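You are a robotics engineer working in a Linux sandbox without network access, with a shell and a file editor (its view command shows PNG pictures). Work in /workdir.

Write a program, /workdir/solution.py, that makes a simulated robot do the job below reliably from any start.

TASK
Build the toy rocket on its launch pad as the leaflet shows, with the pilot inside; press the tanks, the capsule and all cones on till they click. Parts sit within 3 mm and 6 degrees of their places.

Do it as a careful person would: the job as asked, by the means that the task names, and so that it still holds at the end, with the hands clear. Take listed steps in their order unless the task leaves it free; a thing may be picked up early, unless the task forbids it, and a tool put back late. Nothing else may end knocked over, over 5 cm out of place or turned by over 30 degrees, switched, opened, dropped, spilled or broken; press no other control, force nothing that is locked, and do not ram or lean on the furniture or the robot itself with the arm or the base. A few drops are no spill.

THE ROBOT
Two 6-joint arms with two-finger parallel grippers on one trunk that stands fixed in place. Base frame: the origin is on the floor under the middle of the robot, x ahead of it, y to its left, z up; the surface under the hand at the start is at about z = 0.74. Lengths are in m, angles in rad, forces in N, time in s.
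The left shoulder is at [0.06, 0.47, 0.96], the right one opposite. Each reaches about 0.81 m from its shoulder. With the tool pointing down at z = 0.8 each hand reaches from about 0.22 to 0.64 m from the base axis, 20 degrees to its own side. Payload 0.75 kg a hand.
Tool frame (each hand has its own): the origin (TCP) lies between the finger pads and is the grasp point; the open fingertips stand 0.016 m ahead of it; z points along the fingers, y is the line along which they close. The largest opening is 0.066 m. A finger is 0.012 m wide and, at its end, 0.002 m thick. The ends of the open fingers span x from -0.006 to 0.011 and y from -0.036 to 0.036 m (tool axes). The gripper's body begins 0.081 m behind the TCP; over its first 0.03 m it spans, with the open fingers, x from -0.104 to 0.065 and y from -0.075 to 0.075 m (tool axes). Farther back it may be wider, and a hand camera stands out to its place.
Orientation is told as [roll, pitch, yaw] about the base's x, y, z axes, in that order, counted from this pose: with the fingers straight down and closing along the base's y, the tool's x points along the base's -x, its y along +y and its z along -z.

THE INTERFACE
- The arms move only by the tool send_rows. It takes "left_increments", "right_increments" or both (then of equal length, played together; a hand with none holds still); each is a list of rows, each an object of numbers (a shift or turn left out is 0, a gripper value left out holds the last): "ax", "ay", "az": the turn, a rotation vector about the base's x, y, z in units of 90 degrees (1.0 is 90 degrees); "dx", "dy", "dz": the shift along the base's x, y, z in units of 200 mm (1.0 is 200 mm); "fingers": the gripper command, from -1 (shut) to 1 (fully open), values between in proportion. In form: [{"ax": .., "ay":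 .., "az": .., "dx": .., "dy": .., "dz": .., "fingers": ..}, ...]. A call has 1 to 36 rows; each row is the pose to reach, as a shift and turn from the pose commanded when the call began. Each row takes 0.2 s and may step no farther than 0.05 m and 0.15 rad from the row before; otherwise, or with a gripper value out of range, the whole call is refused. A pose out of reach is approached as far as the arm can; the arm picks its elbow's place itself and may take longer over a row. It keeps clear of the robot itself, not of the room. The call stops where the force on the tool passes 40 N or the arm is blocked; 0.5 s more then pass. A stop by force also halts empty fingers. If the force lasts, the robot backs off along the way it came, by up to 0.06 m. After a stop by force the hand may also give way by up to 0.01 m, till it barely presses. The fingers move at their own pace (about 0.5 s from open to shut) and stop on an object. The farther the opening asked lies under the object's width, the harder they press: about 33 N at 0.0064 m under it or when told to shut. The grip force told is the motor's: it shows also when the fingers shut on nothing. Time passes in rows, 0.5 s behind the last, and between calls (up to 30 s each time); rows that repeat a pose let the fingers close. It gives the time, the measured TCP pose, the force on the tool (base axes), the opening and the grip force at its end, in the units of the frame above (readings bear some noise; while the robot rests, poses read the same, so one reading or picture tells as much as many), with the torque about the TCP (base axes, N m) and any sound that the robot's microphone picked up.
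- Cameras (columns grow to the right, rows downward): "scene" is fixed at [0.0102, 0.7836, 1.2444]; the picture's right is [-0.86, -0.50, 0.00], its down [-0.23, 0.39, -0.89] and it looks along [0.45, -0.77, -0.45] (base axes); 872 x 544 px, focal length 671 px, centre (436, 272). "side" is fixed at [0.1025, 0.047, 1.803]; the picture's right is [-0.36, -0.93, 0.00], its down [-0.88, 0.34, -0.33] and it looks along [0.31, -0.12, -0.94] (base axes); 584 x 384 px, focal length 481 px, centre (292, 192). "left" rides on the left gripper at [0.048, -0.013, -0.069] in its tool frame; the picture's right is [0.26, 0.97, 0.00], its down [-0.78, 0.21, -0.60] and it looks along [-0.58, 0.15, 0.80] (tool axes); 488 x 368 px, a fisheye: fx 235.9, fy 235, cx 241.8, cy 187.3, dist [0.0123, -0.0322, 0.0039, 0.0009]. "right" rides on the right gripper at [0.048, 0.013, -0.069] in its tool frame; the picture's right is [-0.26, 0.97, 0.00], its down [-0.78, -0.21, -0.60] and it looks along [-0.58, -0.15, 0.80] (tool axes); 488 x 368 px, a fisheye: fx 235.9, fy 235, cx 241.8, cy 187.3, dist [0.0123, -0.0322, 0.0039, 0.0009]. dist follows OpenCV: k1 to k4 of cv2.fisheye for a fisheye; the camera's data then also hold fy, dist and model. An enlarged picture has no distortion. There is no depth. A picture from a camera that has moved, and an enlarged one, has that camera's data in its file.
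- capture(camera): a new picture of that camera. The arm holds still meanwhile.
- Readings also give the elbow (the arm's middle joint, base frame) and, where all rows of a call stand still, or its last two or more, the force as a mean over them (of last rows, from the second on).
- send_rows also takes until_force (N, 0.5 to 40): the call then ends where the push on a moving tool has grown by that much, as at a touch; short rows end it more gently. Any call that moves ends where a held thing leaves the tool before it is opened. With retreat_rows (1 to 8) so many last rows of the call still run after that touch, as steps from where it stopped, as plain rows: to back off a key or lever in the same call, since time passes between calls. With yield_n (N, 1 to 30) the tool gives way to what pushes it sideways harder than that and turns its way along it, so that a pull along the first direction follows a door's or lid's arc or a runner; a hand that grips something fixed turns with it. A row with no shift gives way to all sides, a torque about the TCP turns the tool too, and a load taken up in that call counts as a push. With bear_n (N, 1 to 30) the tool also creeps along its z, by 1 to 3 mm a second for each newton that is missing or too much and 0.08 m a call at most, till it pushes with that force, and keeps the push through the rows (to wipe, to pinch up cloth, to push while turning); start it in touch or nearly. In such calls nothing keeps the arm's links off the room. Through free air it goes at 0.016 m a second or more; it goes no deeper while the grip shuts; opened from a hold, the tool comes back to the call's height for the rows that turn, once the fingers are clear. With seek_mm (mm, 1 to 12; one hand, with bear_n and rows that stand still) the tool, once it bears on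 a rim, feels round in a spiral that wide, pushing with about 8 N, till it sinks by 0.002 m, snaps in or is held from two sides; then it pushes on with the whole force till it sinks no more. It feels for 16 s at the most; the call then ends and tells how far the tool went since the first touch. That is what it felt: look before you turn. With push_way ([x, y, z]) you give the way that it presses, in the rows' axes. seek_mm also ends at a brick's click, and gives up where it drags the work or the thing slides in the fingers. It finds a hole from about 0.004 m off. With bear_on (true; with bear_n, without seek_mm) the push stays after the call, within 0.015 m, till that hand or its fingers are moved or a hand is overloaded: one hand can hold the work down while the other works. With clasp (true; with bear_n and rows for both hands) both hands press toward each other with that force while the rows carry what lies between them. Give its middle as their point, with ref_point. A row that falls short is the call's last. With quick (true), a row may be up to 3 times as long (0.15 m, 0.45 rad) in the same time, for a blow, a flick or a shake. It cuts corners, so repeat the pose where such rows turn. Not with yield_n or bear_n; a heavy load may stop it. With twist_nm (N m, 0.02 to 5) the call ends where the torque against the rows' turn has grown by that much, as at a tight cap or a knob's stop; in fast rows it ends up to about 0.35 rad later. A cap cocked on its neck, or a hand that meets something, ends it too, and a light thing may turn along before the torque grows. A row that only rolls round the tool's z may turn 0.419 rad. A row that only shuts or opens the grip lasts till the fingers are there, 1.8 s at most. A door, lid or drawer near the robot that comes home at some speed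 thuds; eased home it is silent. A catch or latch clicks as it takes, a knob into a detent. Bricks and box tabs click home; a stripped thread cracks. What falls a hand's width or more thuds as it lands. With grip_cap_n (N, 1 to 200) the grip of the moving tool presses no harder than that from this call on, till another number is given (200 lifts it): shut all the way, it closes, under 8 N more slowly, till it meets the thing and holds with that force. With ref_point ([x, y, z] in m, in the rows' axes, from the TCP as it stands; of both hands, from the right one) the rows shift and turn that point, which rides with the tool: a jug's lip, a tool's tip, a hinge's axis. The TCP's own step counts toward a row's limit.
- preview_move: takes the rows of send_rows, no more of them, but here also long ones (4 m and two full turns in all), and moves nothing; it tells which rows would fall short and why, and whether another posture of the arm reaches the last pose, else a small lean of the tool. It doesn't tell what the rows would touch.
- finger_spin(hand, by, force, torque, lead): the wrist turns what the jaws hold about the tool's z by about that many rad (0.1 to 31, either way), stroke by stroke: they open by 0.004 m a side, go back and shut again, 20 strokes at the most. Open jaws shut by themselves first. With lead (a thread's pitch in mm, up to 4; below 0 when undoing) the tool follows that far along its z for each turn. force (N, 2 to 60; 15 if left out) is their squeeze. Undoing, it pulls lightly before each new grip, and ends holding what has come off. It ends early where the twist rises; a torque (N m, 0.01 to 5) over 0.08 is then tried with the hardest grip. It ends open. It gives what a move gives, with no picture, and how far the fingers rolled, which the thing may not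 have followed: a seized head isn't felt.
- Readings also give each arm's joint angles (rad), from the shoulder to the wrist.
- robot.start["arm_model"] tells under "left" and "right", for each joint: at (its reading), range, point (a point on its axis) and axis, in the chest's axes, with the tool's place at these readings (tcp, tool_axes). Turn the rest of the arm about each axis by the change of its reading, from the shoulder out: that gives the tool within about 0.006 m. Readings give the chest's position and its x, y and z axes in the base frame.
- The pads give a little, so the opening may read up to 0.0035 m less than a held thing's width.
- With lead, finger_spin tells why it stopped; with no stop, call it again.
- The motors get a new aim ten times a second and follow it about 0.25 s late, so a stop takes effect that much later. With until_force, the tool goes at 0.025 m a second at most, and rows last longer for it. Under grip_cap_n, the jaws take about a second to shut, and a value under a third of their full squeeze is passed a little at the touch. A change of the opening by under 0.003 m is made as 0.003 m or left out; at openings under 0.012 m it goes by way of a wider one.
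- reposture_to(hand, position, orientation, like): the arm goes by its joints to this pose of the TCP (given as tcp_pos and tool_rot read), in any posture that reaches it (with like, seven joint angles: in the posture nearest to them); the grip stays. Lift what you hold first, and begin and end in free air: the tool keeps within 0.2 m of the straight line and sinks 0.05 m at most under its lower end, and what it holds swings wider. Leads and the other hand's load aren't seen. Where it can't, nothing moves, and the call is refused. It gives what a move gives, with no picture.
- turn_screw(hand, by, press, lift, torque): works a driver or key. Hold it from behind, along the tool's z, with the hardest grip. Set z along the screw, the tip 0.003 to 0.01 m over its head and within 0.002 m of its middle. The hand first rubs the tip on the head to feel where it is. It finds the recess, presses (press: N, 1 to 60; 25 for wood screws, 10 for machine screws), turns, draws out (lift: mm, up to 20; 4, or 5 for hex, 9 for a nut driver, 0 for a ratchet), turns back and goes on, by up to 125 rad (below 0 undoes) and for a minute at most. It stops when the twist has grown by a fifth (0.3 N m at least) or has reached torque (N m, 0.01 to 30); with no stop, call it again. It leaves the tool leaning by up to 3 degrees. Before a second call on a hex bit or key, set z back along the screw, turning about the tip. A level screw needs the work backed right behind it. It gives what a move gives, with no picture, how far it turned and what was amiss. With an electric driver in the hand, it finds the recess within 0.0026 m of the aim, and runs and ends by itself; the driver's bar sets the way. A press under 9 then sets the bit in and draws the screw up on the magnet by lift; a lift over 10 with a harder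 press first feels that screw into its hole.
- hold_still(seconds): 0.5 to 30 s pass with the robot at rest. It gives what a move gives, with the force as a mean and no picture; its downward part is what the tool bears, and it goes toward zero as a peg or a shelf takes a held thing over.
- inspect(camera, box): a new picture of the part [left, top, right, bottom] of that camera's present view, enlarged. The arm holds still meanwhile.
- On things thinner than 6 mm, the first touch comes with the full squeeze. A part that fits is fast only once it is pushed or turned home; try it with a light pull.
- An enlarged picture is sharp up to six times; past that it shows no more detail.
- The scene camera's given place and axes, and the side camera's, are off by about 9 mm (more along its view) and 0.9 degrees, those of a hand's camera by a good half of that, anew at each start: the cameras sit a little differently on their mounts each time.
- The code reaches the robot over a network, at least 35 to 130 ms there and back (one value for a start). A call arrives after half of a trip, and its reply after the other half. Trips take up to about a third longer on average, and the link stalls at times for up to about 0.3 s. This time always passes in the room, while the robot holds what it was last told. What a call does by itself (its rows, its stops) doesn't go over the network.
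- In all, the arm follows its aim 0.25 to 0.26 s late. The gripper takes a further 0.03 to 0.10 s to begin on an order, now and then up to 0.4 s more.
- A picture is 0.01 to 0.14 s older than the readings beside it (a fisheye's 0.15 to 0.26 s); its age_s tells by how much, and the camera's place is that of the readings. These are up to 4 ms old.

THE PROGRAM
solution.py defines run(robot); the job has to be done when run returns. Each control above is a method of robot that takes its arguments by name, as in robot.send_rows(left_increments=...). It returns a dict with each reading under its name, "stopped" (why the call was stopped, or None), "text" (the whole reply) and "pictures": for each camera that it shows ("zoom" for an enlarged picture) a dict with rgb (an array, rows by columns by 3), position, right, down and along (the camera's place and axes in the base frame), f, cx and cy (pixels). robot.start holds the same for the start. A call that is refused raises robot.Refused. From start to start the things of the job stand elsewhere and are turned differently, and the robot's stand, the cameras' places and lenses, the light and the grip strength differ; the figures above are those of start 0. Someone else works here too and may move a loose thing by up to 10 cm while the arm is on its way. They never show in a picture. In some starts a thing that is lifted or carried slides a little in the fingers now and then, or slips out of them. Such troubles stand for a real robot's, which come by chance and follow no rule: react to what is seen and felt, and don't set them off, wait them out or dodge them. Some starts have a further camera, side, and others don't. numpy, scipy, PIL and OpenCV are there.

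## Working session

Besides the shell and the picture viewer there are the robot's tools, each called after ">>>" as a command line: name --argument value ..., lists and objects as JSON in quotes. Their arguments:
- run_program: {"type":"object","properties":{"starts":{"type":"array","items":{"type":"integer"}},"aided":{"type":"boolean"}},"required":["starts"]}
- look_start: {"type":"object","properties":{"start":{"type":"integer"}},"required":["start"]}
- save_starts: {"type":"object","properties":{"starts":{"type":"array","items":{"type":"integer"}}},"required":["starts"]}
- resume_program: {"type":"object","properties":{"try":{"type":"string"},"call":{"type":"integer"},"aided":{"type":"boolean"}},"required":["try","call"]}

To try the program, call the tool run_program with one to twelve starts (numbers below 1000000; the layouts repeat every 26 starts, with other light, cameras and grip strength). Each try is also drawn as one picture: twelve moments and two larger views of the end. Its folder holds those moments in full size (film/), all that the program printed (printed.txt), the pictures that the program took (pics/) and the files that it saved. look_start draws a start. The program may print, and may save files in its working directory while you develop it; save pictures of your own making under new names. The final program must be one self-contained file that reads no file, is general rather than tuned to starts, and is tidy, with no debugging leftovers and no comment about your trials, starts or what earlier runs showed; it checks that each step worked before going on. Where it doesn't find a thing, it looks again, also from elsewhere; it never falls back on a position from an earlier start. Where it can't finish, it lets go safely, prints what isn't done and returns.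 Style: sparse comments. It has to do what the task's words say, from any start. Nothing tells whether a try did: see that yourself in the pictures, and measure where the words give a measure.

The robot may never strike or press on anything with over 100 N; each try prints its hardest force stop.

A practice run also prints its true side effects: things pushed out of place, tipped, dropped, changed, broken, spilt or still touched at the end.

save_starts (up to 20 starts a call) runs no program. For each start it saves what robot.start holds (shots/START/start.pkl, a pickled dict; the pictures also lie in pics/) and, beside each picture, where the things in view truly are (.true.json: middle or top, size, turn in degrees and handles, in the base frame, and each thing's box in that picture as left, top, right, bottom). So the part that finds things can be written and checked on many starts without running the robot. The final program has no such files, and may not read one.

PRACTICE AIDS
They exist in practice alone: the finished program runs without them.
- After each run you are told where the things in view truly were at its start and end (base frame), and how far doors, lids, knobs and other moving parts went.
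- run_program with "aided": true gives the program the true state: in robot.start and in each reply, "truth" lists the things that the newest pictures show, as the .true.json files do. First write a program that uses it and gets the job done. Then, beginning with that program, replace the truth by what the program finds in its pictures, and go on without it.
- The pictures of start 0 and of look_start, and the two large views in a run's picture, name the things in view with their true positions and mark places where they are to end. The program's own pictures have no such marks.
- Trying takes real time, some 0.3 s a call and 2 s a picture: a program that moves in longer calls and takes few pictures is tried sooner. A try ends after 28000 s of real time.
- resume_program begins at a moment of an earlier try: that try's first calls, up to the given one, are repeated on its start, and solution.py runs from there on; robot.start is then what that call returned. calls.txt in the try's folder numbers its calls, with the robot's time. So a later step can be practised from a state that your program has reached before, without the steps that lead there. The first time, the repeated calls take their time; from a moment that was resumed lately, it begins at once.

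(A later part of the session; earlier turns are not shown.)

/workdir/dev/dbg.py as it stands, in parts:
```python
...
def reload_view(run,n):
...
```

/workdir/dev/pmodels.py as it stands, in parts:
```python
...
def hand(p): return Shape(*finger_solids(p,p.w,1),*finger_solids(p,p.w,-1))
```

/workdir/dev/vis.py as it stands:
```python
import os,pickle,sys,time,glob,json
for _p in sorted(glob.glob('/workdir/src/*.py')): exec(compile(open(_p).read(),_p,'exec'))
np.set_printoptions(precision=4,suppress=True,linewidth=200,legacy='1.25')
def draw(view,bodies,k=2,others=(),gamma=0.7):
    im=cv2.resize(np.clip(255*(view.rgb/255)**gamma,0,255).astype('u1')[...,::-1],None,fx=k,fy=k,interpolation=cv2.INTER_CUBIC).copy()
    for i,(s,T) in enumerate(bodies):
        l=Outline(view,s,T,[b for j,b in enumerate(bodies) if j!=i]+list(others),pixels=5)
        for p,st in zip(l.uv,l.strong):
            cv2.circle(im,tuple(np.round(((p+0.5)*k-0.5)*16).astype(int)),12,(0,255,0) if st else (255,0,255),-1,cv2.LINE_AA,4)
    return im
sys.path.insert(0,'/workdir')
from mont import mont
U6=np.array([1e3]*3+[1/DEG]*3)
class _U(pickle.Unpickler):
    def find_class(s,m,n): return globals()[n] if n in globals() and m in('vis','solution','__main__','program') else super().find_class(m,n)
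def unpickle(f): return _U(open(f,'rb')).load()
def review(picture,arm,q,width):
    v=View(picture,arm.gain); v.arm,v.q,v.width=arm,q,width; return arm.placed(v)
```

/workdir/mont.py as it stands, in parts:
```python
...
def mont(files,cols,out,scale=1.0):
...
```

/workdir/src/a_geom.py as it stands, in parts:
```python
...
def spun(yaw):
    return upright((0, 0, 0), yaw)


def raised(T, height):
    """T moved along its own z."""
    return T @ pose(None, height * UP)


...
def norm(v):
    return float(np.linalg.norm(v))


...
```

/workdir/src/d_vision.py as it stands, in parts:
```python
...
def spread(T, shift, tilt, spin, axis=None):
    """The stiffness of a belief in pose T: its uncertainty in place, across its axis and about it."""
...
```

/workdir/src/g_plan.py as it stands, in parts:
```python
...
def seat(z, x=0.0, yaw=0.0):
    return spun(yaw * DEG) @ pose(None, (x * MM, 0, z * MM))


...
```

```bash
cd /workdir; cat src/f_search.py src/g_plan.py
```

```text
# ---------------------------------------------------------------- finding things

def corners(shape, T):
    return apply(T, shape.corners)


def balance(view):
    """The gain that makes the grey table in this view neutral and of a usual brightness."""
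    rgb = view.rgb[:view.size[1] // 2].reshape(-1, 3) + 1
    tone = rgb.mean(1)
    rgb = rgb[(tone > 0.6 * np.percentile(tone, 80)) & (np.ptp(rgb, axis=1) < 0.3 * tone) & (tone < 245)]
    return 140 / np.median(rgb, 0) if len(rgb) > 500 else 1.0


def on_plane(view, uv, z):
    """Where the rays of these pixels meet the level z."""
    rays = view.rays(np.atleast_2d(uv)) @ view.pose[:3, :3].T
    return view.pose[:3, 3] + rays * ((z - view.pose[2, 3]) / np.minimum(rays[:, 2], -0.05))[:, None]


def fit(view, shape, T, stiffness, others=(), reaches=(16, 8, 4, 3), start=None):
    """A body believed at T, fitted to one view; all poses are in the base frame."""
    return Fit(shape, T if start is None else start, [(view, view.C, [view.hand, *others])], T, stiffness, reaches)


def locate(view, shape, T, reach, stiffness, others=(), tries=2):
    """Like fit, for a body that may lie as much as reach (m) off T."""
    seen = view.C @ T
    hidden = [(s, view.C @ P) for s, P in (view.hand, *others)]
    starts = [view.pose @ pose(R) @ seen for R in best_shifts(view, shape, seen, hidden, reach / norm(seen[:3, 3]), tries)]
    fits = [fit(view, shape, pose(T[:3, :3], S[:3, 3]), stiffness, others, start=S) for S in starts]
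    return max(fits or [fit(view, shape, T, stiffness, others)], key=lambda f: f.score)


def spot_pad(view):
    """Where the largest yellow patch of a whole picture lies, if it has the pad's size."""
    yellow = cv2.morphologyEx((view.colours[..., YELLOW] > 0.5).astype(np.uint8), cv2.MORPH_OPEN, np.ones((3, 3)))
    _, labels, stats, _ = cv2.connectedComponentsWithStats(yellow)
    for label in 1 + np.argsort(-stats[1:, cv2.CC_STAT_AREA])[:3]:
        v, u = np.nonzero(labels == label)
        (x, y), r = cv2.minEnclosingCircle(on_plane(view, np.c_[u, v], TABLE + 0.016)[:, :2].astype(np.float32))
        if 0.055 < r < 0.13 and len(u) > 300:
            return upright([x, y, TABLE])
    return None


def turned_pad(view, T):
    """The bare pad near T, however it is turned: one fit for each way that its pegs may lie."""
    pad = SHAPES["pad"]
    guesses = [T @ spun(k * 15 * DEG) for k in range(4)]
    T = max((locate(view, pad, S, 0.025, spread(S, 0.02, 0.04, 0.15), (), 1) for S in guesses), key=lambda f: f.score).T
    return [fit(view, pad, T @ spun(k * 60 * DEG), spread(T, 0.01, 0.04, 0.05)) for k in range(3)]


def find_fingers(arm, views):
    """Finds the open fingertips in the camera's frame. Only they stay dark in all the views."""
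    view = View({**views[0].picture, "rgb": np.max([v.picture["rgb"] for v in views], 0)}, arm.gain)
    shape, T = fingers(views[0].width), inv(arm.mount)
    sight, fits = unit(apply(T, FINGERTIP)), []
    for depth in np.arange(-15, 16, 5) * MM:
        S = shifted(T, depth * sight)
        for R in best_shifts(view, shape, S, [], 0.2):
            start = shifted(S, (R - np.eye(3)) @ apply(S, FINGERTIP))
            fits.append(Fit(shape, start, [(view, np.eye(4), [])], T, spread(T, 0.008, 0.007, 0.007), (16, 8, 4, 3)))

    def both(f):
        return min(f.share((f.points[:, 2] > -0.02) & (side * f.points[:, 1] > 0) & (f.weight == 1)) for side in (-1, 1))

    best = max(fits, key=both)
    if both(best) < 0.4:
        raise Trouble(f"the {arm.side} camera does not show its fingers")
    arm.seen_tip = apply(best.T, FINGERTIP)
    arm.flaws[6:9] -= arm.tip_offset(arm.flaws)
    return best


def finger_mask(view):
    """The pixels that the hand's own fingers may cover."""
    v, u = np.mgrid[2:view.size[1]:4, 2:view.size[0]:4]
    shape, T = view.hand
    depth = cast([(shape, view.C @ T)], view.rays(np.c_[u.ravel(), v.ravel()]))[0].reshape(u.shape)
    mask = cv2.dilate(np.isfinite(depth).astype(np.uint8), np.ones((3, 3)))
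    return cv2.resize(mask, tuple(view.size), interpolation=cv2.INTER_NEAREST) > 0


class Survey:
    """Whole pictures taken from several sides, read on a grid that lies over the table."""

    LOW, STEP, CELL, SIZE = np.array([0.0, -0.765]), 0.003, 15, (315, 510)

    def __init__(self, views):
        self.views = views
        v, u = np.mgrid[:views[0].size[1], :views[0].size[0]]
        self.clear = [view.inside(np.dstack([u, v]), 3) & ~finger_mask(view) for view in views]

    @classmethod
    def point(cls, i, j, z):
        return np.stack(np.broadcast_arrays(cls.LOW[0] + cls.STEP * i, cls.LOW[1] + cls.STEP * j, z), -1)

    @classmethod
    def grid(cls, z):
        return cls.point(*np.indices(cls.SIZE), z)

    @classmethod
    def index(cls, P):
        ij = np.round((np.asarray(P)[..., :2] - cls.LOW) / cls.STEP).astype(int)
        return tuple(np.moveaxis(np.clip(ij, 0, np.array(cls.SIZE) - 1), -1, 0))

    def pixels(self, k, uv):
        u, v = np.moveaxis(np.clip(np.round(uv), 0, self.views[k].size - 1).astype(int), -1, 0)
        return v, u

    def tinted(self, colour, z, slack=1):
        """For each grid point at height z, the share of the views seeing it that show this colour there."""
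        P, shown, seen = self.grid(z).reshape(-1, 3), 0.0, 0.0
        for k, view in enumerate(self.views):
            X = apply(view.C, P)
            at = self.pixels(k, view.project(X))
            clear = self.clear[k][at] & (np.linalg.norm(X, axis=1) < 0.55)
            tint = cv2.dilate(view.colours[..., colour] * self.clear[k], np.ones((slack, slack)))
            shown, seen = shown + tint[at] * clear, seen + clear
        return (shown / np.maximum(seen, 1.5)).reshape(self.SIZE)

    def match(self, k, shape, T, shifts):
        """How well the outline at T, moved by each shift, meets edges of its colours in view k; how much is seen."""
        view = self.views[k]
        line = Outline(view, shape, view.C @ T, (), 4.0)
        i = np.flatnonzero(line.strong)
        if len(i) < 10:
            return 0.0, 0.0
        i = i[np.linspace(0, len(i) - 1, min(len(i), 48)).astype(int)]
        uv = view.project(apply(view.C, (apply(T, line.points[i]) + shifts[:, None]).reshape(-1, 3)))
        a, b = (self.pixels(k, uv.reshape(len(shifts), -1, 2) + s * line.normal[i]) for s in (-2.0, 2.0))
        contrast = np.linalg.norm(view.rgb[a] - view.rgb[b], axis=2) / ((view.rgb[a] + view.rgb[b]).mean(2) / 2 + 40)
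        fits = view.colours[(*a, line.sides[0, i])] * view.colours[(*b, line.sides[1, i])]
        clear = self.clear[k][a] & self.clear[k][b]
        return (contrast / (contrast + 0.2) * fits * clear).mean(1), clear.mean(1)

    def find(self, shape, colour, stances, region, count):
        """The best (score, pose) pairs within a region of the grid. Stances are poses about the origin."""
        n, found = self.CELL, []

        def cells(grid):
            return grid.reshape(-1, n, self.SIZE[1] // n, n).max((1, 3))

        height = apply(stances[0], shape.middle)[2]
        likely = cells(cv2.dilate(self.tinted(colour, TABLE + height, 7), np.ones((7, 7))) * region) > 0.5
        shifts = self.point(*np.mgrid[:n, :n], 0.0).reshape(-1, 3) - self.point(n // 2, n // 2, 0.0)
        for stance in stances:
            score, seen = np.zeros((2, len(self.views), *self.SIZE), np.float32)
            for i, j in np.argwhere(likely) * n:
                T = shifted(stance, self.point(i + n // 2, j + n // 2, TABLE + 0.004))
                for k in range(len(self.views)):
                    for grid, value in zip((score, seen), self.match(k, shape, T, shifts)):
                        grid[k, i:i + n, j:j + n] = np.resize(value, (n, n))
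            score, seen = (sum(cv2.dilate(g, np.ones((3, 3))) + g for g in grids) for grids in (score, seen))
            total = score / (seen + 1) * region
            likely &= cells(total) >= np.sort(cells(total), None)[-6 * count]
            for _ in range(count):
                i, j = np.unravel_index(total.argmax(), total.shape)
                found.append((float(total[i, j]), shifted(stance, self.point(i, j, TABLE + 0.005))))
                total[max(i - 6, 0):i + 7, max(j - 6, 0):j + 7] = 0
        return sorted(found, key=lambda f: -f[0])


# ---------------------------------------------------------------- planning

ALL_ROUND = np.arange(24) * 15 * DEG
HOLDER = Shape(slab([(-2, 0), (-2, 20), (9, 20), (9, 0)], 7, GREY), slab([(23, 0), (23, 12), (43, 12), (43, 0)], 8, GREY))


class Kind:
    """How a kind of part is found, held and put on. Lengths are given in mm."""

    def __init__(self, name, side, colour, grip, width, entry, click=False, turns=0, ways=ALL_ROUND, stances=1):
        self.name, self.side, self.colour, self.shape = name, side, colour, SHAPES[name]
        self.grip, self.width, self.entry, self.click = np.array(grip) * MM, width * MM, entry * MM, click
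        self.opening = min(OPEN, self.width + 0.022)
        self.top = self.shape.corners[:, 2].max()
        self.round, self.ways = not turns, ways
        self.yaws = np.arange(turns) * 2 * np.pi / turns if turns else ALL_ROUND
        self.stances = [spun(k * 2 * np.pi / max(turns, 1) / stances) for k in range(stances)]

    def grasp(self, tilt, way):
        """The tool's pose in the part's frame."""
        return pointing(self.grip, tilt, way) @ pose(None, -FINGERTIP)


def fan(middles, half):
    return np.array([m + d for m in middles for d in range(-half, half + 1, 15)]) * DEG


KINDS = {kind.name: kind for kind in (
    Kind("pad", None, YELLOW, (0, 0, 44), 16, 0, turns=2, ways=fan((0, 90, 180, 270), 0)),
    Kind("bell", "left", BLACK, (0, 0, 16), 34, 41),
    Kind("tail", "left", WHITE, (0, 0, 24), 52, 21, turns=4, ways=fan((0, 90, 180, 270), 15), stances=3),
    Kind("fin", "right", RED, (17, 0, 43), 4, 40, turns=1, ways=fan((180,), 0), stances=12),
    Kind("fuel", "left", ORANGE, (0, 0, 22), 52, 10, True),
    Kind("booster", "right", WHITE, (0, 0, 111), 12, 14),
    Kind("yoke", "right", BLACK, (0, 0, 4), 52, 16, turns=2, ways=fan((0, 180), 30), stances=12),
    Kind("cone", "right", RED, (0, 0, 8), 26, 9, True),
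    Kind("oxygen", "left", WHITE, (0, 0, 17), 52, 10, True),
    Kind("adapter", "left", BLACK, (0, 0, 8), 52, 10, True),
    Kind("capsule", "left", BLUE, (0, 0, 13), 38, 10, True),
    Kind("pilot", "left", GREEN, (0, 0, 25), 13, 22),
    Kind("nose", "left", RED, (0, 0, 8), 38, 19, True))}
TAIL_ON_PAD = Kind("pad", None, YELLOW, (0, 0, 68), 52, 0, turns=2, ways=fan((0, 90, 180, 270), 0))
TAIL_ON_PAD.top = 0.09
KINDS["yoke"].stances = [raised(T, 0.015) for T in KINDS["yoke"].stances]


def seat(z, x=0.0, yaw=0.0):
    return spun(yaw * DEG) @ pose(None, (x * MM, 0, z * MM))


# The leaflet's steps, each with its seats in the pad's frame.
STEPS = [("bell", [seat(16)]), ("tail", [seat(36)]), ("fin", [seat(18, 17, a) for a in (45, 135, 225, 315)]),
         ("fuel", [seat(80)]), ("booster", [seat(16, 41), seat(16, -41)]), ("yoke", [seat(120)]),
         ("cone", [seat(126, 41), seat(126, -41)]), ("oxygen", [seat(126)]), ("adapter", [seat(158)]),
         ("capsule", [seat(178)]), ("pilot", [seat(191)]), ("nose", [seat(204)])]


def disc(radius):
    n = int(round(radius / Survey.STEP))
    return (np.hypot(*np.mgrid[-n:n + 1, -n:n + 1]) <= n + 0.3).astype(np.uint8)


def hand_points(width):
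    """Points on the outside of the fingers, the camera and the gripper's body, in the tool's frame."""
    tips = [(x, side * (width / MM / 2 + y), z) for z in (16, 8, -2, -14, -28, -42, -56) for side in (-1, 1)
            for x in np.linspace(-2 - 0.34 * (16 - z), 9 + 0.2 * (16 - z), 3) for y in (1, min(2 + 0.43 * (16 - z), 25))]
    body = [(x, y, -81) for x in np.linspace(-104, 65, 13) for y in np.linspace(-75, 75, 11)]
    back = [(65, y, z) for y in np.linspace(-75, 75, 11) for z in (-111, -150)]
    camera = [(x, y, -64) for x in (35, 48, 61) for y in (-26, -13, 0, 13, 26)]
    return np.array(tips + body + back + camera) * MM


class Terrain:
    """A height map of the table with these (shape, pose) bodies on it."""

    MARGINS = ((0, 0, 12), (3, 0, 5), (6, 1, 2), (12, 3, 0.7), (21, 6, 0.3))

    def __init__(self, floor, bodies):
        self.height = floor.astype(np.float32)
        for shape, T in bodies:
            i, j = Survey.index(corners(shape, T))
            box = np.s_[i.min():i.max() + 1, j.min():j.max() + 1]
            eye = T[:3, 3] + 5 * UP
            P = Survey.point(*np.mgrid[box], T[2, 3])
            rays = unit(P.reshape(-1, 3) - eye)
            z = eye[2] + rays[:, 2] * cast([(shape, shifted(T, -eye))], rays)[0]
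            self.height[box] = np.maximum(self.height[box], z.reshape(P.shape[:2]))
        self.grown = [(cv2.dilate(self.height, disc(r * MM)) + up * MM, weight) for r, up, weight in self.MARGINS]

    def crowding(self, P):
        """The cost of having these points so near to things."""
        at = Survey.index(P)
        return sum(weight * norm(np.clip((height[at] - P[:, 2]) / 0.005, 0, 1)) for height, weight in self.grown)

    def highest(self, a, b, radius):
        """The highest point within radius of the line from a to b."""
        band = np.zeros(Survey.SIZE, np.uint8)
        ends = [tuple(int(k) for k in Survey.index(p)[::-1]) for p in (a, b)]
        cv2.line(band, *ends, 1, int(2 * radius / Survey.STEP))
        return float(self.height[band > 0].max())


def strain(arm, T):
    """The cost of a tool pose near full stretch, a straight wrist or a joint's end."""
    chain, q = arm.chain, arm.joints(T)
    spare = np.minimum(q - chain.limits[:, 0], chain.limits[:, 1] - q).min()
    excess = [(norm(T[:3, 3] - chain.hand * T[:3, 2] - chain.shoulder) - 0.54) / 0.015,
              (35 * DEG - q[4]) / (7 * DEG), (0.15 - spare) / 0.04]
    return norm(np.maximum(excess, 0)) ** 2 + 0.25 * (q[3] ** 2 + q[5] ** 2)


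def effort(arm, T, rise, terrain, points):
    """The cost of working at the tool pose T and from rise above it."""
    return max(strain(arm, T), strain(arm, shifted(T, rise * UP))) + terrain.crowding(apply(T, points))


def best_seat(arm, kind, place, hold, terrain):
    """The cost and the best turn of a part about its seat, when it lies at hold in the tool's frame."""
    points = hand_points(min(kind.opening, kind.width + 0.012))
    return min((effort(arm, place @ spun(yaw) @ inv(hold), kind.entry + 0.02, terrain, points), yaw) for yaw in kind.yaws)


def best_grasp(arm, kind, T, place, terrain):
    """The cost and the best grasp for taking the part at T to its place."""
    points, options = hand_points(kind.opening), []
    for tilt in np.arange(0, 51, 7) * DEG:
        putting = None
        for way in kind.ways:
            G = kind.grasp(tilt, way)
            if putting is None or not kind.round:
                putting = best_seat(arm, kind, place, inv(G), terrain)[0]
            cost = effort(arm, T @ G, 0.05, terrain, points) + 1.5 * putting + ((tilt - 20 * DEG) / (15 * DEG)) ** 2
            options.append((cost, G))
    return min(options, key=lambda o: o[0])
```

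```bash
cd /workdir; cat src/h_job.py
```

```text
# ---------------------------------------------------------------- the job

STATION = np.array([0.39, -0.02])
TABLE_VIEWS = ((-0.10, 0.10, 0.95, 15, -20), (-0.14, 0.32, 0.99, 5, 0), (-0.02, 0.38, 0.98, 15, -65),
               (-0.06, 0.22, 0.98, 10, 45))


class Missing(Trouble):
    """A thing is not where it was last seen."""


class Part:
    def __init__(self, kind, T):
        self.kind, self.shape, self.T = kind, kind.shape, T
        self.hold = None

    def doubt(self, shift, tilt):
        return spread(self.T, shift, tilt, 0.01 if self.kind.round else tilt)


def sideways(d, T):
    """The part of a shift that lies across the z of T."""
    return d[:3] - T[:3, 2] * (d[:3] @ T[:3, 2])


class Job:
    def __init__(self, robot):
        self.arms = {side: Arm(robot, side) for side in ("left", "right")}
        self.floor = np.full(Survey.SIZE, TABLE)
        self.pad, self.origin, self.free = None, None, None
        self.loose, self.fixtures, self.built, self.marks = [], [], [], []

    # ---- the scene

    def rocket(self):
        return Shape(Placed(SHAPES["pad"], np.eye(4)), *(Placed(kind.shape, T) for kind, T in self.built))

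    def bodies(self, without=None):
        parts = [(p.shape, p.T) for p in self.loose if p is not without and p.hold is None]
        return parts + ([] if self.pad is None or without is self.pad else [(self.rocket(), self.pad.T)])

    def terrain(self, without=None):
        return Terrain(self.floor, self.bodies(without) + self.fixtures)

    def neighbours(self, part):
        return [(s, T) for s, T in self.bodies(part) if norm(T[:2, 3] - part.T[:2, 3]) < 0.13]

    def over(self, arm, goal, part=None):
        """Two poses that lead the hand and what it holds over everything to above the goal."""
        here = arm.tool()
        hang = 0.02
        if part is not None and part.hold is not None:
            hang = max(hang, *(T[2, 3] - corners(part.shape, T @ part.hold)[:, 2].min() for T in (here, goal)))
        z = self.terrain().highest(here[:3, 3], goal[:3, 3], 0.11) + hang + 0.04
        return [shifted(T, max(z - T[2, 3], 0.0) * UP) for T in (here, goal)]

    def park(self, arm):
        home = pointing([0.3, 0.33 * arm.sign, 1.03], 10 * DEG, 0)
        if norm(gap(home, arm.tool())[:3]) > 0.05:
            arm.move(*self.over(arm, home), home, width=OPEN)

    def use(self, side):
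        """The arm of this side, with the other one out of its way."""
        self.park(self.arms["left" if side == "right" else "right"])
        return self.arms[side]

    # ---- finding things

    def tour(self, arm, middle):
        """Pictures of this arm's half of the table, and enlarged ones of the pad where it shows."""
        views, zooms = [], []
        for x, y, z, tilt, yaw in TABLE_VIEWS:
            T = pointing([middle[0] + x, middle[1] + y * arm.sign, z], tilt * DEG, yaw * DEG * arm.sign)
            arm.move(*self.over(arm, T), width=OPEN)
            self.glance(arm, views, zooms)
        return views, zooms

    def glance(self, arm, views, zooms):
        views.append(arm.look())
        guess = spot_pad(views[-1])
        if guess is not None and not self.built:
            zooms.append((arm.look(corners(SHAPES["pad"], guess), 15), guess))
        return guess

    def explore(self):
        """Looks over the table with both hands and calibrates the arms on the pad."""
        views, zooms = {}, []
        for arm in self.arms.values():
            arm.reset(arm.joints(pointing([0.3, 0.33 * arm.sign, 1.03], 10 * DEG, 0)))
        for arm in self.arms.values():
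            views[arm], guess = [], None
            for x, y in ((0.36, 0.14), (0.42, 0.05), (0.3, 0.05)):
                arm.move(pointing([x, y * arm.sign, 1.02], 8 * DEG, -10 * DEG * arm.sign), width=OPEN)
                arm.gain = arm.gain * balance(arm.look())
                guess = self.glance(arm, views[arm], zooms)
                if guess is not None:
                    break
            if guess is None:
                raise Trouble("the launch pad is not in sight")
            more = self.tour(arm, guess[:3, 3])
            views[arm] += more[0]
            zooms += more[1]
            self.park(arm)
            find_fingers(arm, views[arm])
        self.sight_pad(zooms)
        for arm in views:
            views[arm] = [arm.placed(view) for view in views[arm]]
        self.map_floor(Survey(sum(views.values(), [])))
        for arm in views:
            self.search(arm, Survey(views[arm]))

    def sight_pad(self, zooms):
        fits = [(view, turned_pad(view.arm.placed(view), guess)) for view, guess in zooms]
        fits = [(view, ways) for view, ways in fits if max(f.score for f in ways) > 0.55 and ways[0].count > 120]
        if len({view.arm for view, _ in fits}) < 2:
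            raise Trouble("the launch pad does not show clearly")

        def like(ways, T):
            return max(ways, key=lambda f: abs(f.T[:3, 0] @ T[:3, 0]))

        T = max((f.T for f in max(fits, key=lambda v: v[1][0].score * v[1][0].count)[1]),
                key=lambda T: sum(like(ways, T).score for _, ways in fits))
        mark = Landmark(T)
        for view, ways in fits:
            found = like(ways, T)
            if found.T[:3, 0] @ T[:3, 0] < 0:
                found.T = found.T @ spun(np.pi)
            mark.add(view, found)
        self.marks = [mark]
        calibrate(list(self.arms.values()), self.marks)
        if np.mean(np.array(mark.misses()) < 0.004) < 0.6:
            raise Trouble("the views of the launch pad do not agree")
        self.pad = Part(KINDS["pad"], mark.T)
        self.origin = mark.T[:3, 3]

    def map_floor(self, survey):
        """Marks the boards, their pegs, the robot's stand and the leaflet, and where the table is bare."""
        wood, grey = (survey.tinted(colour, TABLE + 0.005) for colour in (WOOD, WHITE))
        boards = cv2.morphologyEx((wood > 0.5).astype(np.uint8), cv2.MORPH_OPEN, disc(0.006))
        boards = cv2.morphologyEx(boards, cv2.MORPH_CLOSE, disc(0.024)) > 0
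        x, y, _ = np.moveaxis(Survey.grid(0.0) - self.origin, -1, 0)
        leaflet = np.clip(2 * (x - 0.115), 0, 0.26) * (np.abs(y) < 0.25)
        stand = 0.14 * (x + self.origin[0] < 0.17)
        self.floor = TABLE + np.maximum.reduce([boards * (0.006 + 0.006 * (grey > 0.75)), leaflet, stand])
        self.free = (self.floor <= TABLE) & ((grey > 0.4) | (np.hypot(x, y) < 0.1))

    def wanted(self, kind):
        """How many parts of this kind are not on the rocket yet."""
        return len(dict(STEPS)[kind.name]) - sum(k is kind for k, _ in self.built)

    def search(self, arm, survey):
        """Finds the loose parts on this arm's side; each spot goes to the kind that fits it best."""
        x, y, _ = np.moveaxis(Survey.grid(0.0) - self.origin, -1, 0)
        region = (np.abs(x + 0.04) < 0.25) & (np.abs(y * arm.sign - 0.29) < 0.27)
        region &= np.linalg.norm(Survey.grid(0.0)[..., :2] - self.pad.T[:2, 3], axis=-1) > 0.075
        kinds = [k for k in KINDS.values() if k.side == arm.side and self.wanted(k)]
        hits = []
        for kind in kinds:
            found = survey.find(kind.shape, kind.colour, kind.stances, region, self.wanted(kind) + 3)
            best = max(found[0][0], 0.4)
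            hits += [(score * (score / best) ** 2, Part(kind, T)) for score, T in found if score > 0.2]
        parts = []
        for _, part in sorted(hits, key=lambda h: -h[0]):
            middle = apply(part.T, part.shape.middle)
            if (sum(p.kind is part.kind for p in parts) < self.wanted(part.kind)
                    and all(norm((apply(p.T, p.shape.middle) - middle)[:2]) > 0.021 for p in parts)):
                parts.append(part)
        for part in parts:
            views = [(view, view.C, [view.hand]) for view in survey.views]
            part.T = Fit(part.shape, part.T, views, part.T, part.doubt(0.005, 0.12), (5, 4, 3)).T
        self.loose = [p for p in self.loose if p.kind.side != arm.side] + parts
        self.fixtures = self.fixtures or [(HOLDER, p.T) for p in parts if p.kind.name == "fin"]

    def look_again(self, arm):
        self.search(arm, Survey(self.tour(arm, self.origin)[0]))

    def sight(self, arm, part, reach):
        """Looks closely at a part that rests within reach of its known place and returns how far off it was."""
        shape = self.rocket() if part is self.pad else part.shape
        around = corners(shape, part.T)
        view = arm.look(np.vstack([around + d for d in np.r_[np.eye(3), -np.eye(3)] * reach]))
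        others = self.neighbours(part)
        found = locate(view, shape, part.T, reach, part.doubt(reach, 0.15), others)
        if found.score < 0.7 and reach > 0.005:
            turns = ([0.3 * level(a) for a in np.arange(6) * np.pi / 3] if part.kind.round
                     else [a * UP for a in (-0.35, -0.17, 0.17, 0.35)])
            guesses = [turned(part.T, turn, shape.middle) for turn in turns]
            found = max([found] + [locate(view, shape, T, reach, part.doubt(reach, 0.15), others, 1) for T in guesses],
                        key=lambda f: f.score)
        if found.score < 0.45:
            raise Missing(f"the {part.kind.name} is not where it was")
        if not part.kind.round and lean(found.T) < 5 * DEG:
            T = turned(found.T, rvec(swing(found.T[:3, 2], UP)), shape.middle)
            found = fit(view, shape, T, spread(T, 0.004, 0.003, 0.05), others, (6, 3))
        moved, part.T = norm(gap(found.T, part.T)[:3]), found.T
        return moved

    # ---- taking

    def take(self, arm, part, plan):
        """Grips a part. plan() gives the grasp for the part's present pose."""
        kind, grasp = part.kind, plan()
        rise = max(kind.top - kind.grip[2], 0.012) + 0.025
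        for attempt in range(4):
            above = raised(part.T, rise) @ grasp
            far = norm(gap(above, arm.tool()) * [1, 1, 0, 0.05, 0.05, 0.05]) > 0.02
            arm.settle(above, self.over(arm, above) if far else (), width=kind.opening)
            self.sight(arm, part, 0.008 if attempt else 0.02)
            grasp = grasp if attempt else plan()
            miss = gap(raised(part.T, rise) @ grasp, arm.tool())
            if norm(miss[:3]) < 0.005 and norm(miss[3:]) < 5 * DEG:
                break
        for attempt in range(4):
            arm.settle(part.T @ grasp)
            self.sight(arm, part, 0.004)
            miss = inv(part.T @ grasp) @ arm.tool()
            if np.abs(apply(miss, FINGERTIP) - FINGERTIP).max() < 0.0018:
                break
        hold = inv(arm.tool()) @ part.T
        arm.grip(0.0)
        if abs(arm.width + 0.0015 - kind.width) > 0.005:
            arm.grip(kind.opening)
            raise Trouble(f"the fingers did not close on the {kind.name}")
        part.hold = shifted(hold, [0, -apply(hold, kind.grip)[1], 0])

    def let_go(self, arm, part):
        """Eases off, opens the fingers and draws them up."""
        arm.play([arm.q + 0.5 * arm.lag])
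        arm.grip(min(OPEN, part.kind.width + 0.014))
        part.hold = None
        arm.creep((part.kind.top - part.kind.grip[2] + 0.04) * UP)

    # ---- the pad

    def station(self):
        """The bare spot from which both arms can work best, and the pad's turn there."""
        room = self.free & (self.terrain(self.pad).height <= TABLE + 0.001)
        room = cv2.erode(room.astype(np.uint8), disc(0.084)) > 0
        room[Survey.index(self.pad.T[:3, 3])] = True
        spots = Survey.grid(TABLE)[room]
        spot = spots[np.linalg.norm(spots[:, :2] - STATION, axis=1).argmin()]
        return upright(spot, heading(spot - self.arms["right"].chain.shoulder) + np.pi / 2)

    def move_pad(self, goal, period):
        """Brings the pad to a pose, by as many grips of its post or of the tail as that takes."""
        pad = self.pad
        pad.kind = kind = KINDS["pad"] if not self.built else TAIL_ON_PAD
        for _ in range(6):
            terrain, points = self.terrain(pad), hand_points(kind.opening)
            way = (goal[:3, 3] - pad.T[:3, 3]) * [1, 1, 0]
            turn = wrap(heading(goal[:3, 0]) - heading(pad.T[:3, 0]), period)
            if norm(way) < 0.015 and abs(turn) < 7 * DEG:
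                return
            options = []
            for arm in self.arms.values():
                for grasp in (kind.grasp(tilt * DEG, w) for tilt in range(10, 55, 8) for w in kind.ways):
                    first = effort(arm, pad.T @ grasp, 0.04, terrain, points)
                    for s, t in itertools.product((1, 0.6), (1, 0.5, 0)) if first < 40 else ():
                        path = [shifted(pad.T, k * s * way) @ spun(k * t * turn) for k in np.arange(1, 7) / 6]
                        cost = max(effort(arm, T @ grasp, 0.04, terrain, points) for T in path[1::2])
                        left = 60 * (1 - s) * norm(way) + 3 * (1 - t) * abs(turn) + 3 * (s * t < 1)
                        options.append((first + cost + left, arm, grasp, path))
            _, arm, grasp, path = min(options, key=lambda o: o[0])
            self.take(self.use(arm.side), pad, lambda: grasp)
            lift = terrain.highest(pad.T[:3, 3], path[-1][:3, 3], 0.075) - TABLE
            lift = lift + 0.035 if lift > 0.002 and not self.built else 0.006
            carried = [shifted(T, lift * UP) @ inv(pad.hold) for T in (pad.T, *path)]
            arm.move(*carried, shifted(carried[-1], -(lift + 0.004) * UP))
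            pad.T = upright(path[-1][:3, 3], heading(path[-1][:3, 0]))
            self.let_go(arm, pad)
            self.sight(arm, pad, 0.02)

    # ---- putting on

    def around(self, part, place):
        """Points that span a part on its seat and what lies under it."""
        return apply(self.pad.T @ place, np.vstack([part.shape.corners, np.array(square(35, -25)) * MM]))

    def compare(self, arm, part, place, reach=0.0):
        """Fits the held part and the rocket in one picture; gives the nudge from its seat to the part."""
        rocket, pad = self.rocket(), self.pad
        part.T = arm.tool() @ part.hold
        view = arm.look(np.vstack([corners(part.shape, part.T), self.around(part, place)]), 15)
        for reaches in ((24, 12, 6, 3), (6, 3)):
            held = fit(view, part.shape, part.T, part.doubt(0.002, 0.02), [(rocket, pad.T)], (6, 3))
            if reaches[0] > 6:
                moved = locate(view, part.shape, part.T, 0.008, part.doubt(0.006, 0.15), [(rocket, pad.T)])
                held = moved if moved.score > held.score + 0.03 else held
            part.T = held.T
            if reach:
                base = locate(view, rocket, pad.T, reach, pad.doubt(reach, 0.02), [(part.shape, part.T)])
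            else:
                base = fit(view, rocket, pad.T, pad.doubt(0.003, 0.015), [(part.shape, part.T)], reaches)
            pad.T, reach = base.T, 0.0
        if held.score < 0.35 or base.score < 0.35:
            raise Missing(f"the {part.kind.name} and the rocket do not show as they should")
        part.hold = inv(arm.tool()) @ part.T
        return gap(part.T, pad.T @ place)

    def line_up(self, arm, part, place):
        """Brings the held part just over its seat and returns the height that it is at."""
        kind, height = part.kind, part.kind.entry + 0.016
        for attempt in range(8):
            aside = 0.008 * unit(place[:3, 3] * [1, 1, 0]) * (kind.name == "booster" and not attempt)
            goal = self.pad.T @ raised(shifted(place, aside), height) @ inv(part.hold)
            arm.settle(goal, () if attempt else self.over(arm, goal, part))
            miss = self.compare(arm, part, place, 0.0 if attempt else 0.012)
            off, tilt = norm(sideways(miss, self.pad.T)), norm(miss[3:])
            print(f"     line {attempt} {(miss*U6).round(1)}")
            if attempt and off < 0.0003 + 0.0001 * attempt and tilt < (0.8 + 0.2 * attempt) * DEG:
                break
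            height = kind.entry + 0.005
        if off > 0.002 or tilt > 4 * DEG:
            raise Trouble(f"the {kind.name} does not line up")
        return miss[:3] @ self.pad.T[:3, 2]

    def put_on(self, arm, part, place):
        kind = part.kind
        place = place @ spun(best_seat(arm, kind, self.pad.T @ place, part.hold, self.terrain())[1])
        for attempt in range(4):
            height = self.line_up(arm, part, place)
            down = -self.pad.T[:3, 2]
            arm.sink((height - kind.entry + 0.006) * down)
            miss = self.compare(arm, part, place)
            height = -miss[:3] @ down
            print(f"     enter {(miss*U6).round(1)} {arm.force}")
            if height < kind.entry - 0.003:
                break
        else:
            raise Trouble(f"the {kind.name} does not go in")
        arm.sink((height + 0.001) * down)
        miss = self.compare(arm, part, place)
        print(f"     down {(miss*U6).round(1)} {arm.force}")
        if kind.click:
            touch, point = arm.q + arm.lag, part.T[:3, 3]
            for force in (8, 14, 20, 26, 32):
                arm.push(touch, point, force * down)
                miss = self.compare(arm, part, place)
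                print(f"     push {force} {(miss*U6).round(1)} {arm.force}")
                if "click" in arm.reply["text"]:
                    break
            arm.play([touch, touch])
        self.let_go(arm, part)
        return place

    def check(self, arm, part, place):
        """Looks how far above its seat a part that was let go has come to rest."""
        rocket, pad = self.rocket(), self.pad
        way = heading(pad.T[:3, 3] - arm.chain.shoulder)
        top = apply(pad.T @ place, part.kind.top * UP)
        spot = pointing(top - 0.045 * level(way), 30 * DEG, way)
        z = max(top[2], self.terrain().highest(top, spot[:3, 3] - 0.05 * level(way), 0.06)) + 0.04
        spot[2, 3] = z
        arm.move(shifted(arm.tool(), max(z + 0.02 - arm.tool()[2, 3], 0) * UP), spot)
        view = arm.look(self.around(part, place), 15)
        base = locate(view, rocket, pad.T, 0.008, pad.doubt(0.008, 0.02), [(part.shape, pad.T @ place)])
        T = base.T @ place
        sliding = spread(T, 0.0002, 0.008, 0.008)
        sliding[:3, :3] -= 0.999 * np.outer(T[:3, 2], T[:3, 2]) * sliding[0, 0]
        found = max((fit(view, part.shape, raised(T, z), sliding, [(rocket, base.T)], (10, 5, 3))
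                     for z in np.arange(0, part.kind.entry + 0.001, 0.004)), key=lambda f: f.score)
        if min(base.score, found.score) < 0.35:
            raise Missing(f"the {part.kind.name} is not on the rocket")
        pad.T, part.T = base.T, found.T
        print(f"     check {(gap(found.T,T)*U6).round(1)} {base.score:.2f} {found.score:.2f}")
        return gap(found.T, T)[:3] @ T[:3, 2]

    def facing(self, place):
        """How squarely a fin's slot faces the right shoulder."""
        return unit(self.arms["right"].chain.shoulder - self.pad.T[:3, 3]) @ (self.pad.T @ place)[:3, 0]

    def add(self, kind, seats):
        seats = [T for T in seats if not any(k is kind and norm((T - S)[:3, 3]) < MM for k, S in self.built)]
        place = max(seats, key=self.facing)
        if kind.name == "fin" and self.facing(place) < 0.3:
            self.move_pad(self.pad.T @ spun(np.pi), 2 * np.pi)
        arm = self.use(kind.side)

        def plan(part):
            return best_grasp(arm, kind, part.T, self.pad.T @ place, self.terrain(part))

        part = min((p for p in self.loose if p.kind is kind), key=lambda p: plan(p)[0])
        self.take(arm, part, lambda: plan(part)[1])
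        place = self.put_on(arm, part, place)
        if self.check(arm, part, place) > 0.002:
            raise Trouble(f"the {kind.name} is not down")
        self.loose.remove(part)
        self.built.append((kind, place))
```

```bash
cd /workdir; cat dev/wrap.py; cat last.sh; ls v | tail -30; ls runs/021_start3; cat runs/021_start3/printed.txt
```

```text
import re,time
class Logged:
    """dev wrapper: counts calls, prints unusual reply text"""
    STD=re.compile(r'^(clock|left_|right_|chest|(left|right) joints allow|stops so far)')
    def __init__(s,robot,n=0): s.r=robot; s.start=robot.start; s.Refused=robot.Refused; s.n=n; s.t=0; s.quiet=False
    def __getattr__(s,k):
        if k.startswith('__') or k=='r': raise AttributeError(k)
        f=getattr(s.r,k)
        def call(**kw):
            t=time.time(); s.n+=1; r=f(**kw); s.t+=time.time()-t
            if k not in('capture','inspect'):
                x=[l for l in r['text'].split('\n') if l.strip() and not s.STD.match(l)]
                if x: print(f'   [{s.n} {k}]',' | '.join(x)[:300])
            return r
        return call
d=$(ls -d /workdir/runs/* | sort -V | tail -1); echo $d; date; cut -c1-${2:-220} $d/printed.txt | tail -${1:-60}
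a.jpg
a.png
b.png
calls.txt
ck_153.pkl
ck_183.pkl
ck_222.pkl
film
film.png
ov
pics
printed.txt
solution.py
     line 0 [-0.9 -2.2 54.9  0.6  0.5  0.3]
     line 1 [ 0.1 -0.1 43.6  0.  -0.2  0. ]
     enter [ 0.6 -0.9 33.6 -0.1 -0.2  0. ] [0.2 1.8 3.3]
     down [ 1.4 -0.4  0.5  0.3 -0.3 -0.1] [-0.1  1.6  3.3]
     check [ 0.6 -0.7 -1.8  0.4  0.6  1. ] 0.73 0.44
== fin call 153 cpu 3 wall 49
     line 0 [-1.3 -0.6 53.8 -0.5  0.3 -0.1]
     line 1 [-0.4 -1.  44.   0.1  0.1  0.1]
     line 2 [ 0.1  0.4 45.2 -0.2  0.1 -0.1]
     enter [-0.5 -0.3 34.6 -0.   0.2 -0.2] [-0.1 -0.4  4.2]
     down [ 0.5 -0.8  1.6  0.4  0.4 -0.5] [0.5 0.  6.5]
     check [-0.6  0.6  0.  -0.2  0.2 -2.6] 0.67 0.67
== fin call 183 cpu 6 wall 98
     line 0 [-1.4 -2.1 54.5 -0.2 -0.2 -0. ]
     line 1 [ 0.2 -0.5 45.1 -0.1  0.3  0. ]
     line 2 [-0.3  0.  45.  -0.  -0.  -0.1]
     enter [-0.3 -0.5 33.5 -0.  -0.1 -0.3] [1.2 2.2 2.9]
     down [-0.1 -0.7 -0.6 -0.1 -0.1 -0.8] [0.3 0.4 3.8]
     check [-0.5  0.5 -2.  -0.4 -0.1 -1.2] 0.69 0.53
== fin call 222 cpu 10 wall 187
     line 0 [-1.1 -1.4 52.2 -0.5 -0.  -0.7]
     line 1 [ 0.4 -0.4 45.5 -0.1 -0.1  0. ]
     enter [ 0.5 -0.3 34.   0.3 -0.5  0.1] [0.6 1.2 2.8]
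     down [ 1.2  0.9 19.6  1.6 -2.1  0.4] [-4.8 -5.9 12.1]
     check [ 0.4 -0.6  2.6  0.1  0.3  0.5] 0.67 0.56
Traceback (most recent call last):
  File "solution.py", line 15, in run
    job.add(kind,s); save(job,kind.name)
    ~~~~~~~^^^^^^^^
  File "/workdir/src/h_job.py", line 388, in add
    raise Trouble(f"the {kind.name} is not down")
vis.Trouble: the fin is not down
```

View /workdir/start0/pics/000_side.png

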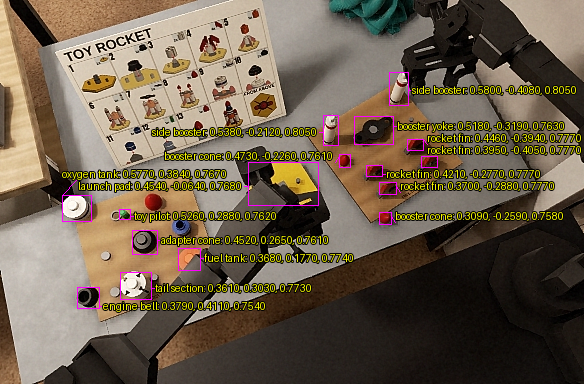

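```bash
cd /workdir; ls runs/021_start3/ov | grep pkl | tr '\n' ' '; cat dev/t_fin2.py; tail -5 runs/021_start3/calls.txt
```

```text
0127.pkl 0129.pkl 0131.pkl 0133.pkl 0137.pkl 0139.pkl 0142.pkl 0148.pkl 0153.pkl 0155.pkl 0157.pkl 0159.pkl 0161.pkl 0164.pkl 0166.pkl 0168.pkl 0171.pkl 0178.pkl 0183.pkl 0185.pkl 0187.pkl 0194.pkl 0197.pkl 0199.pkl 0201.pkl 0204.pkl 0206.pkl 0208.pkl 0211.pkl 0217.pkl 0222.pkl 0224.pkl 0226.pkl 0228.pkl 0230.pkl 0234.pkl 0236.pkl 0239.pkl 0244.pkl 0249.pkl from dbg import *
job=load('/workdir/runs/013_start3/ck_124.pkl'); L=unpickle('/workdir/runs/018_start3/fin.pkl'); ims=[]
a=job.arms['left']
P0=dict(top=61.5,x1=10,knee=23.6,foot=33,pit=26.5,tip=21.0,rw=4.1,rx=4,tw=2.5,t0=0.8,t1=3.2,half=2,sh=25.5)
def model(p):
    g=type('P',(),p)
    return Shape(Hull([(x,y,z) for x in(0,g.rx) for y in(-g.rw,g.rw) for z in(g.sh,g.top)]+[(x,y,g.tip) for x in(g.t0,g.t1) for y in(-g.tw,g.tw)],RED),
      slab([(g.rx-.5,g.pit),(g.rx-.5,g.top),(g.x1,g.top),(43,g.knee),(g.x1,g.pit)][:3]+[(g.x1,g.pit)],g.half,RED),
      slab([(g.x1-.01,g.top),(43,g.knee),(43,0),(g.foot,0),(g.x1-.01,g.pit)],g.half,RED))
V=[]
for pic,P,tool in L:
    v=View(pic,a.gain); v.pose=P; v.C=inv(P); v.hand=(fingers(OPEN),tool)
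    f=locate(v,job.rocket(),job.pad.T,0.01,spread(job.pad.T,.01,.02,.02))
    F=f.T@seat(16,17,45)@pose(about_y(12*DEG),np.array([-4.5,0,48.7])*MM); V.append([v,F,f.T])
def refit(m):
    for e in V: f=fit(e[0],m,e[1],spread(e[1],.004,.05,.05),reaches=(12,6,3)); e[1]=f.T
    return [round(f.score,2)]
p=dict(P0)
def total(p):
    m=model(p); s=0
    for v,F,_ in V:
        l=Outline(v,m,v.C@F,(),3.0); o,lk=l.candidates(3); s+=(l.weight@(lk*np.exp(-.5*(o/.8)**2)).max(1))*l.step-0.35*l.weight.sum()*l.step
    return s
for it in range(4):
    refit(model(p))
    for k in p:
        if k=='half': continue
        c=[(total({**p,k:p[k]+d}),d) for d in np.array([-2,-1,0,1,2])*0.4/(1+it)]; p[k]=round(p[k]+max(c)[1],2)
    print(p)
for v,F,S in V:
    print(gap(inv(S@seat(16,17,45))@F,np.eye(4))*U6); ims.append(draw(v,[(model(p),v.C@F)],k=2.5)[300:1150,250:950])
mont(ims,3,'/workdir/v/a.png',0.8)
245 405.7 s send_rows
246 406.7 s send_rows
247 408.0 s send_rows
248 411.6 s send_rows
249 411.8 s inspect
```

```bash
cd /workdir/dev; cat > t_chk.py <<'E'
from dbg import *
ims=[]
for n in (153,183,222,249):
    v,fits,rocket=reload_view('021_start3',n)
    base=fits['rocket']; shape=SHAPES['fin']
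    place=min((seat(18,17,a) for a in (45,135,225,315)),key=lambda S:norm((base@S-fits['fin'])[:2,3]))
    T=base@place
    res=[]
    for shift,tilt,spin in ((0.0002,0.008,0.008),(0.0005,0.02,0.05),(0.0003,0.015,0.06)):
        K=spread(T,shift,tilt,spin); K[:3,:3]-=0.999*np.outer(T[:3,2],T[:3,2])*K[0,0]
        fs=[fit(v,shape,raised(T,z),K,[(rocket,base)],(10,5,3),start=raised(T,z)@spun(a)) for z in np.arange(-0.002,0.041,0.004) for a in (-0.04,0.04)]
        f=max(fs,key=lambda f:f.score)
        print(n,(gap(f.T,T)*U6).round(1),round(f.score,2),f.count)
    ims.append(draw(v,[(shape,v.C@f.T)],k=1.2,others=[(rocket,v.C@base),(v.hand[0],v.C@v.hand[1])]))
mont(ims,2,'/workdir/v/a.png',1.0)
E
python t_chk.py
```

```text
153 [ 0.1 -0.1 -5.3  0.7  0.7  0.2] 0.15 106.80000000000001
153 [ 0.  -0.  -7.   0.8  0.8  0.4] 0.16 105.4
153 [ 0.  -0.1 -6.4  0.7  0.7  1.1] 0.16 104.0
183 [-0.1  0.4 40.3 -0.3 -0.3 -0.2] 0.09 84.0
183 [-0.2  0.4 27.4 -0.2 -0.2 -1.3] 0.11 99.80000000000001
183 [-0.1  0.3 27.5 -0.2 -0.2 -2.3] 0.11 98.80000000000001
222 [-0.4  0.4 -2.9 -0.5 -0.4 -0.6] 0.6 102.0
222 [-0.3  0.1  0.3 -0.4 -0.  -5.1] 0.69 139.4
222 [-0.3 -0.   0.3 -0.4 -0.1 -5.4] 0.66 159.8
249 [ 0.4 -0.6  2.4  0.1  0.3  0.4] 0.58 192.60000000000002
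249 [ 0.3 -1.   2.9  0.1  0.1  0.1] 0.59 193.40000000000003
249 [ 0.4 -0.7  2.3 -0.1  0.4  0.2] 0.58 195.0
```

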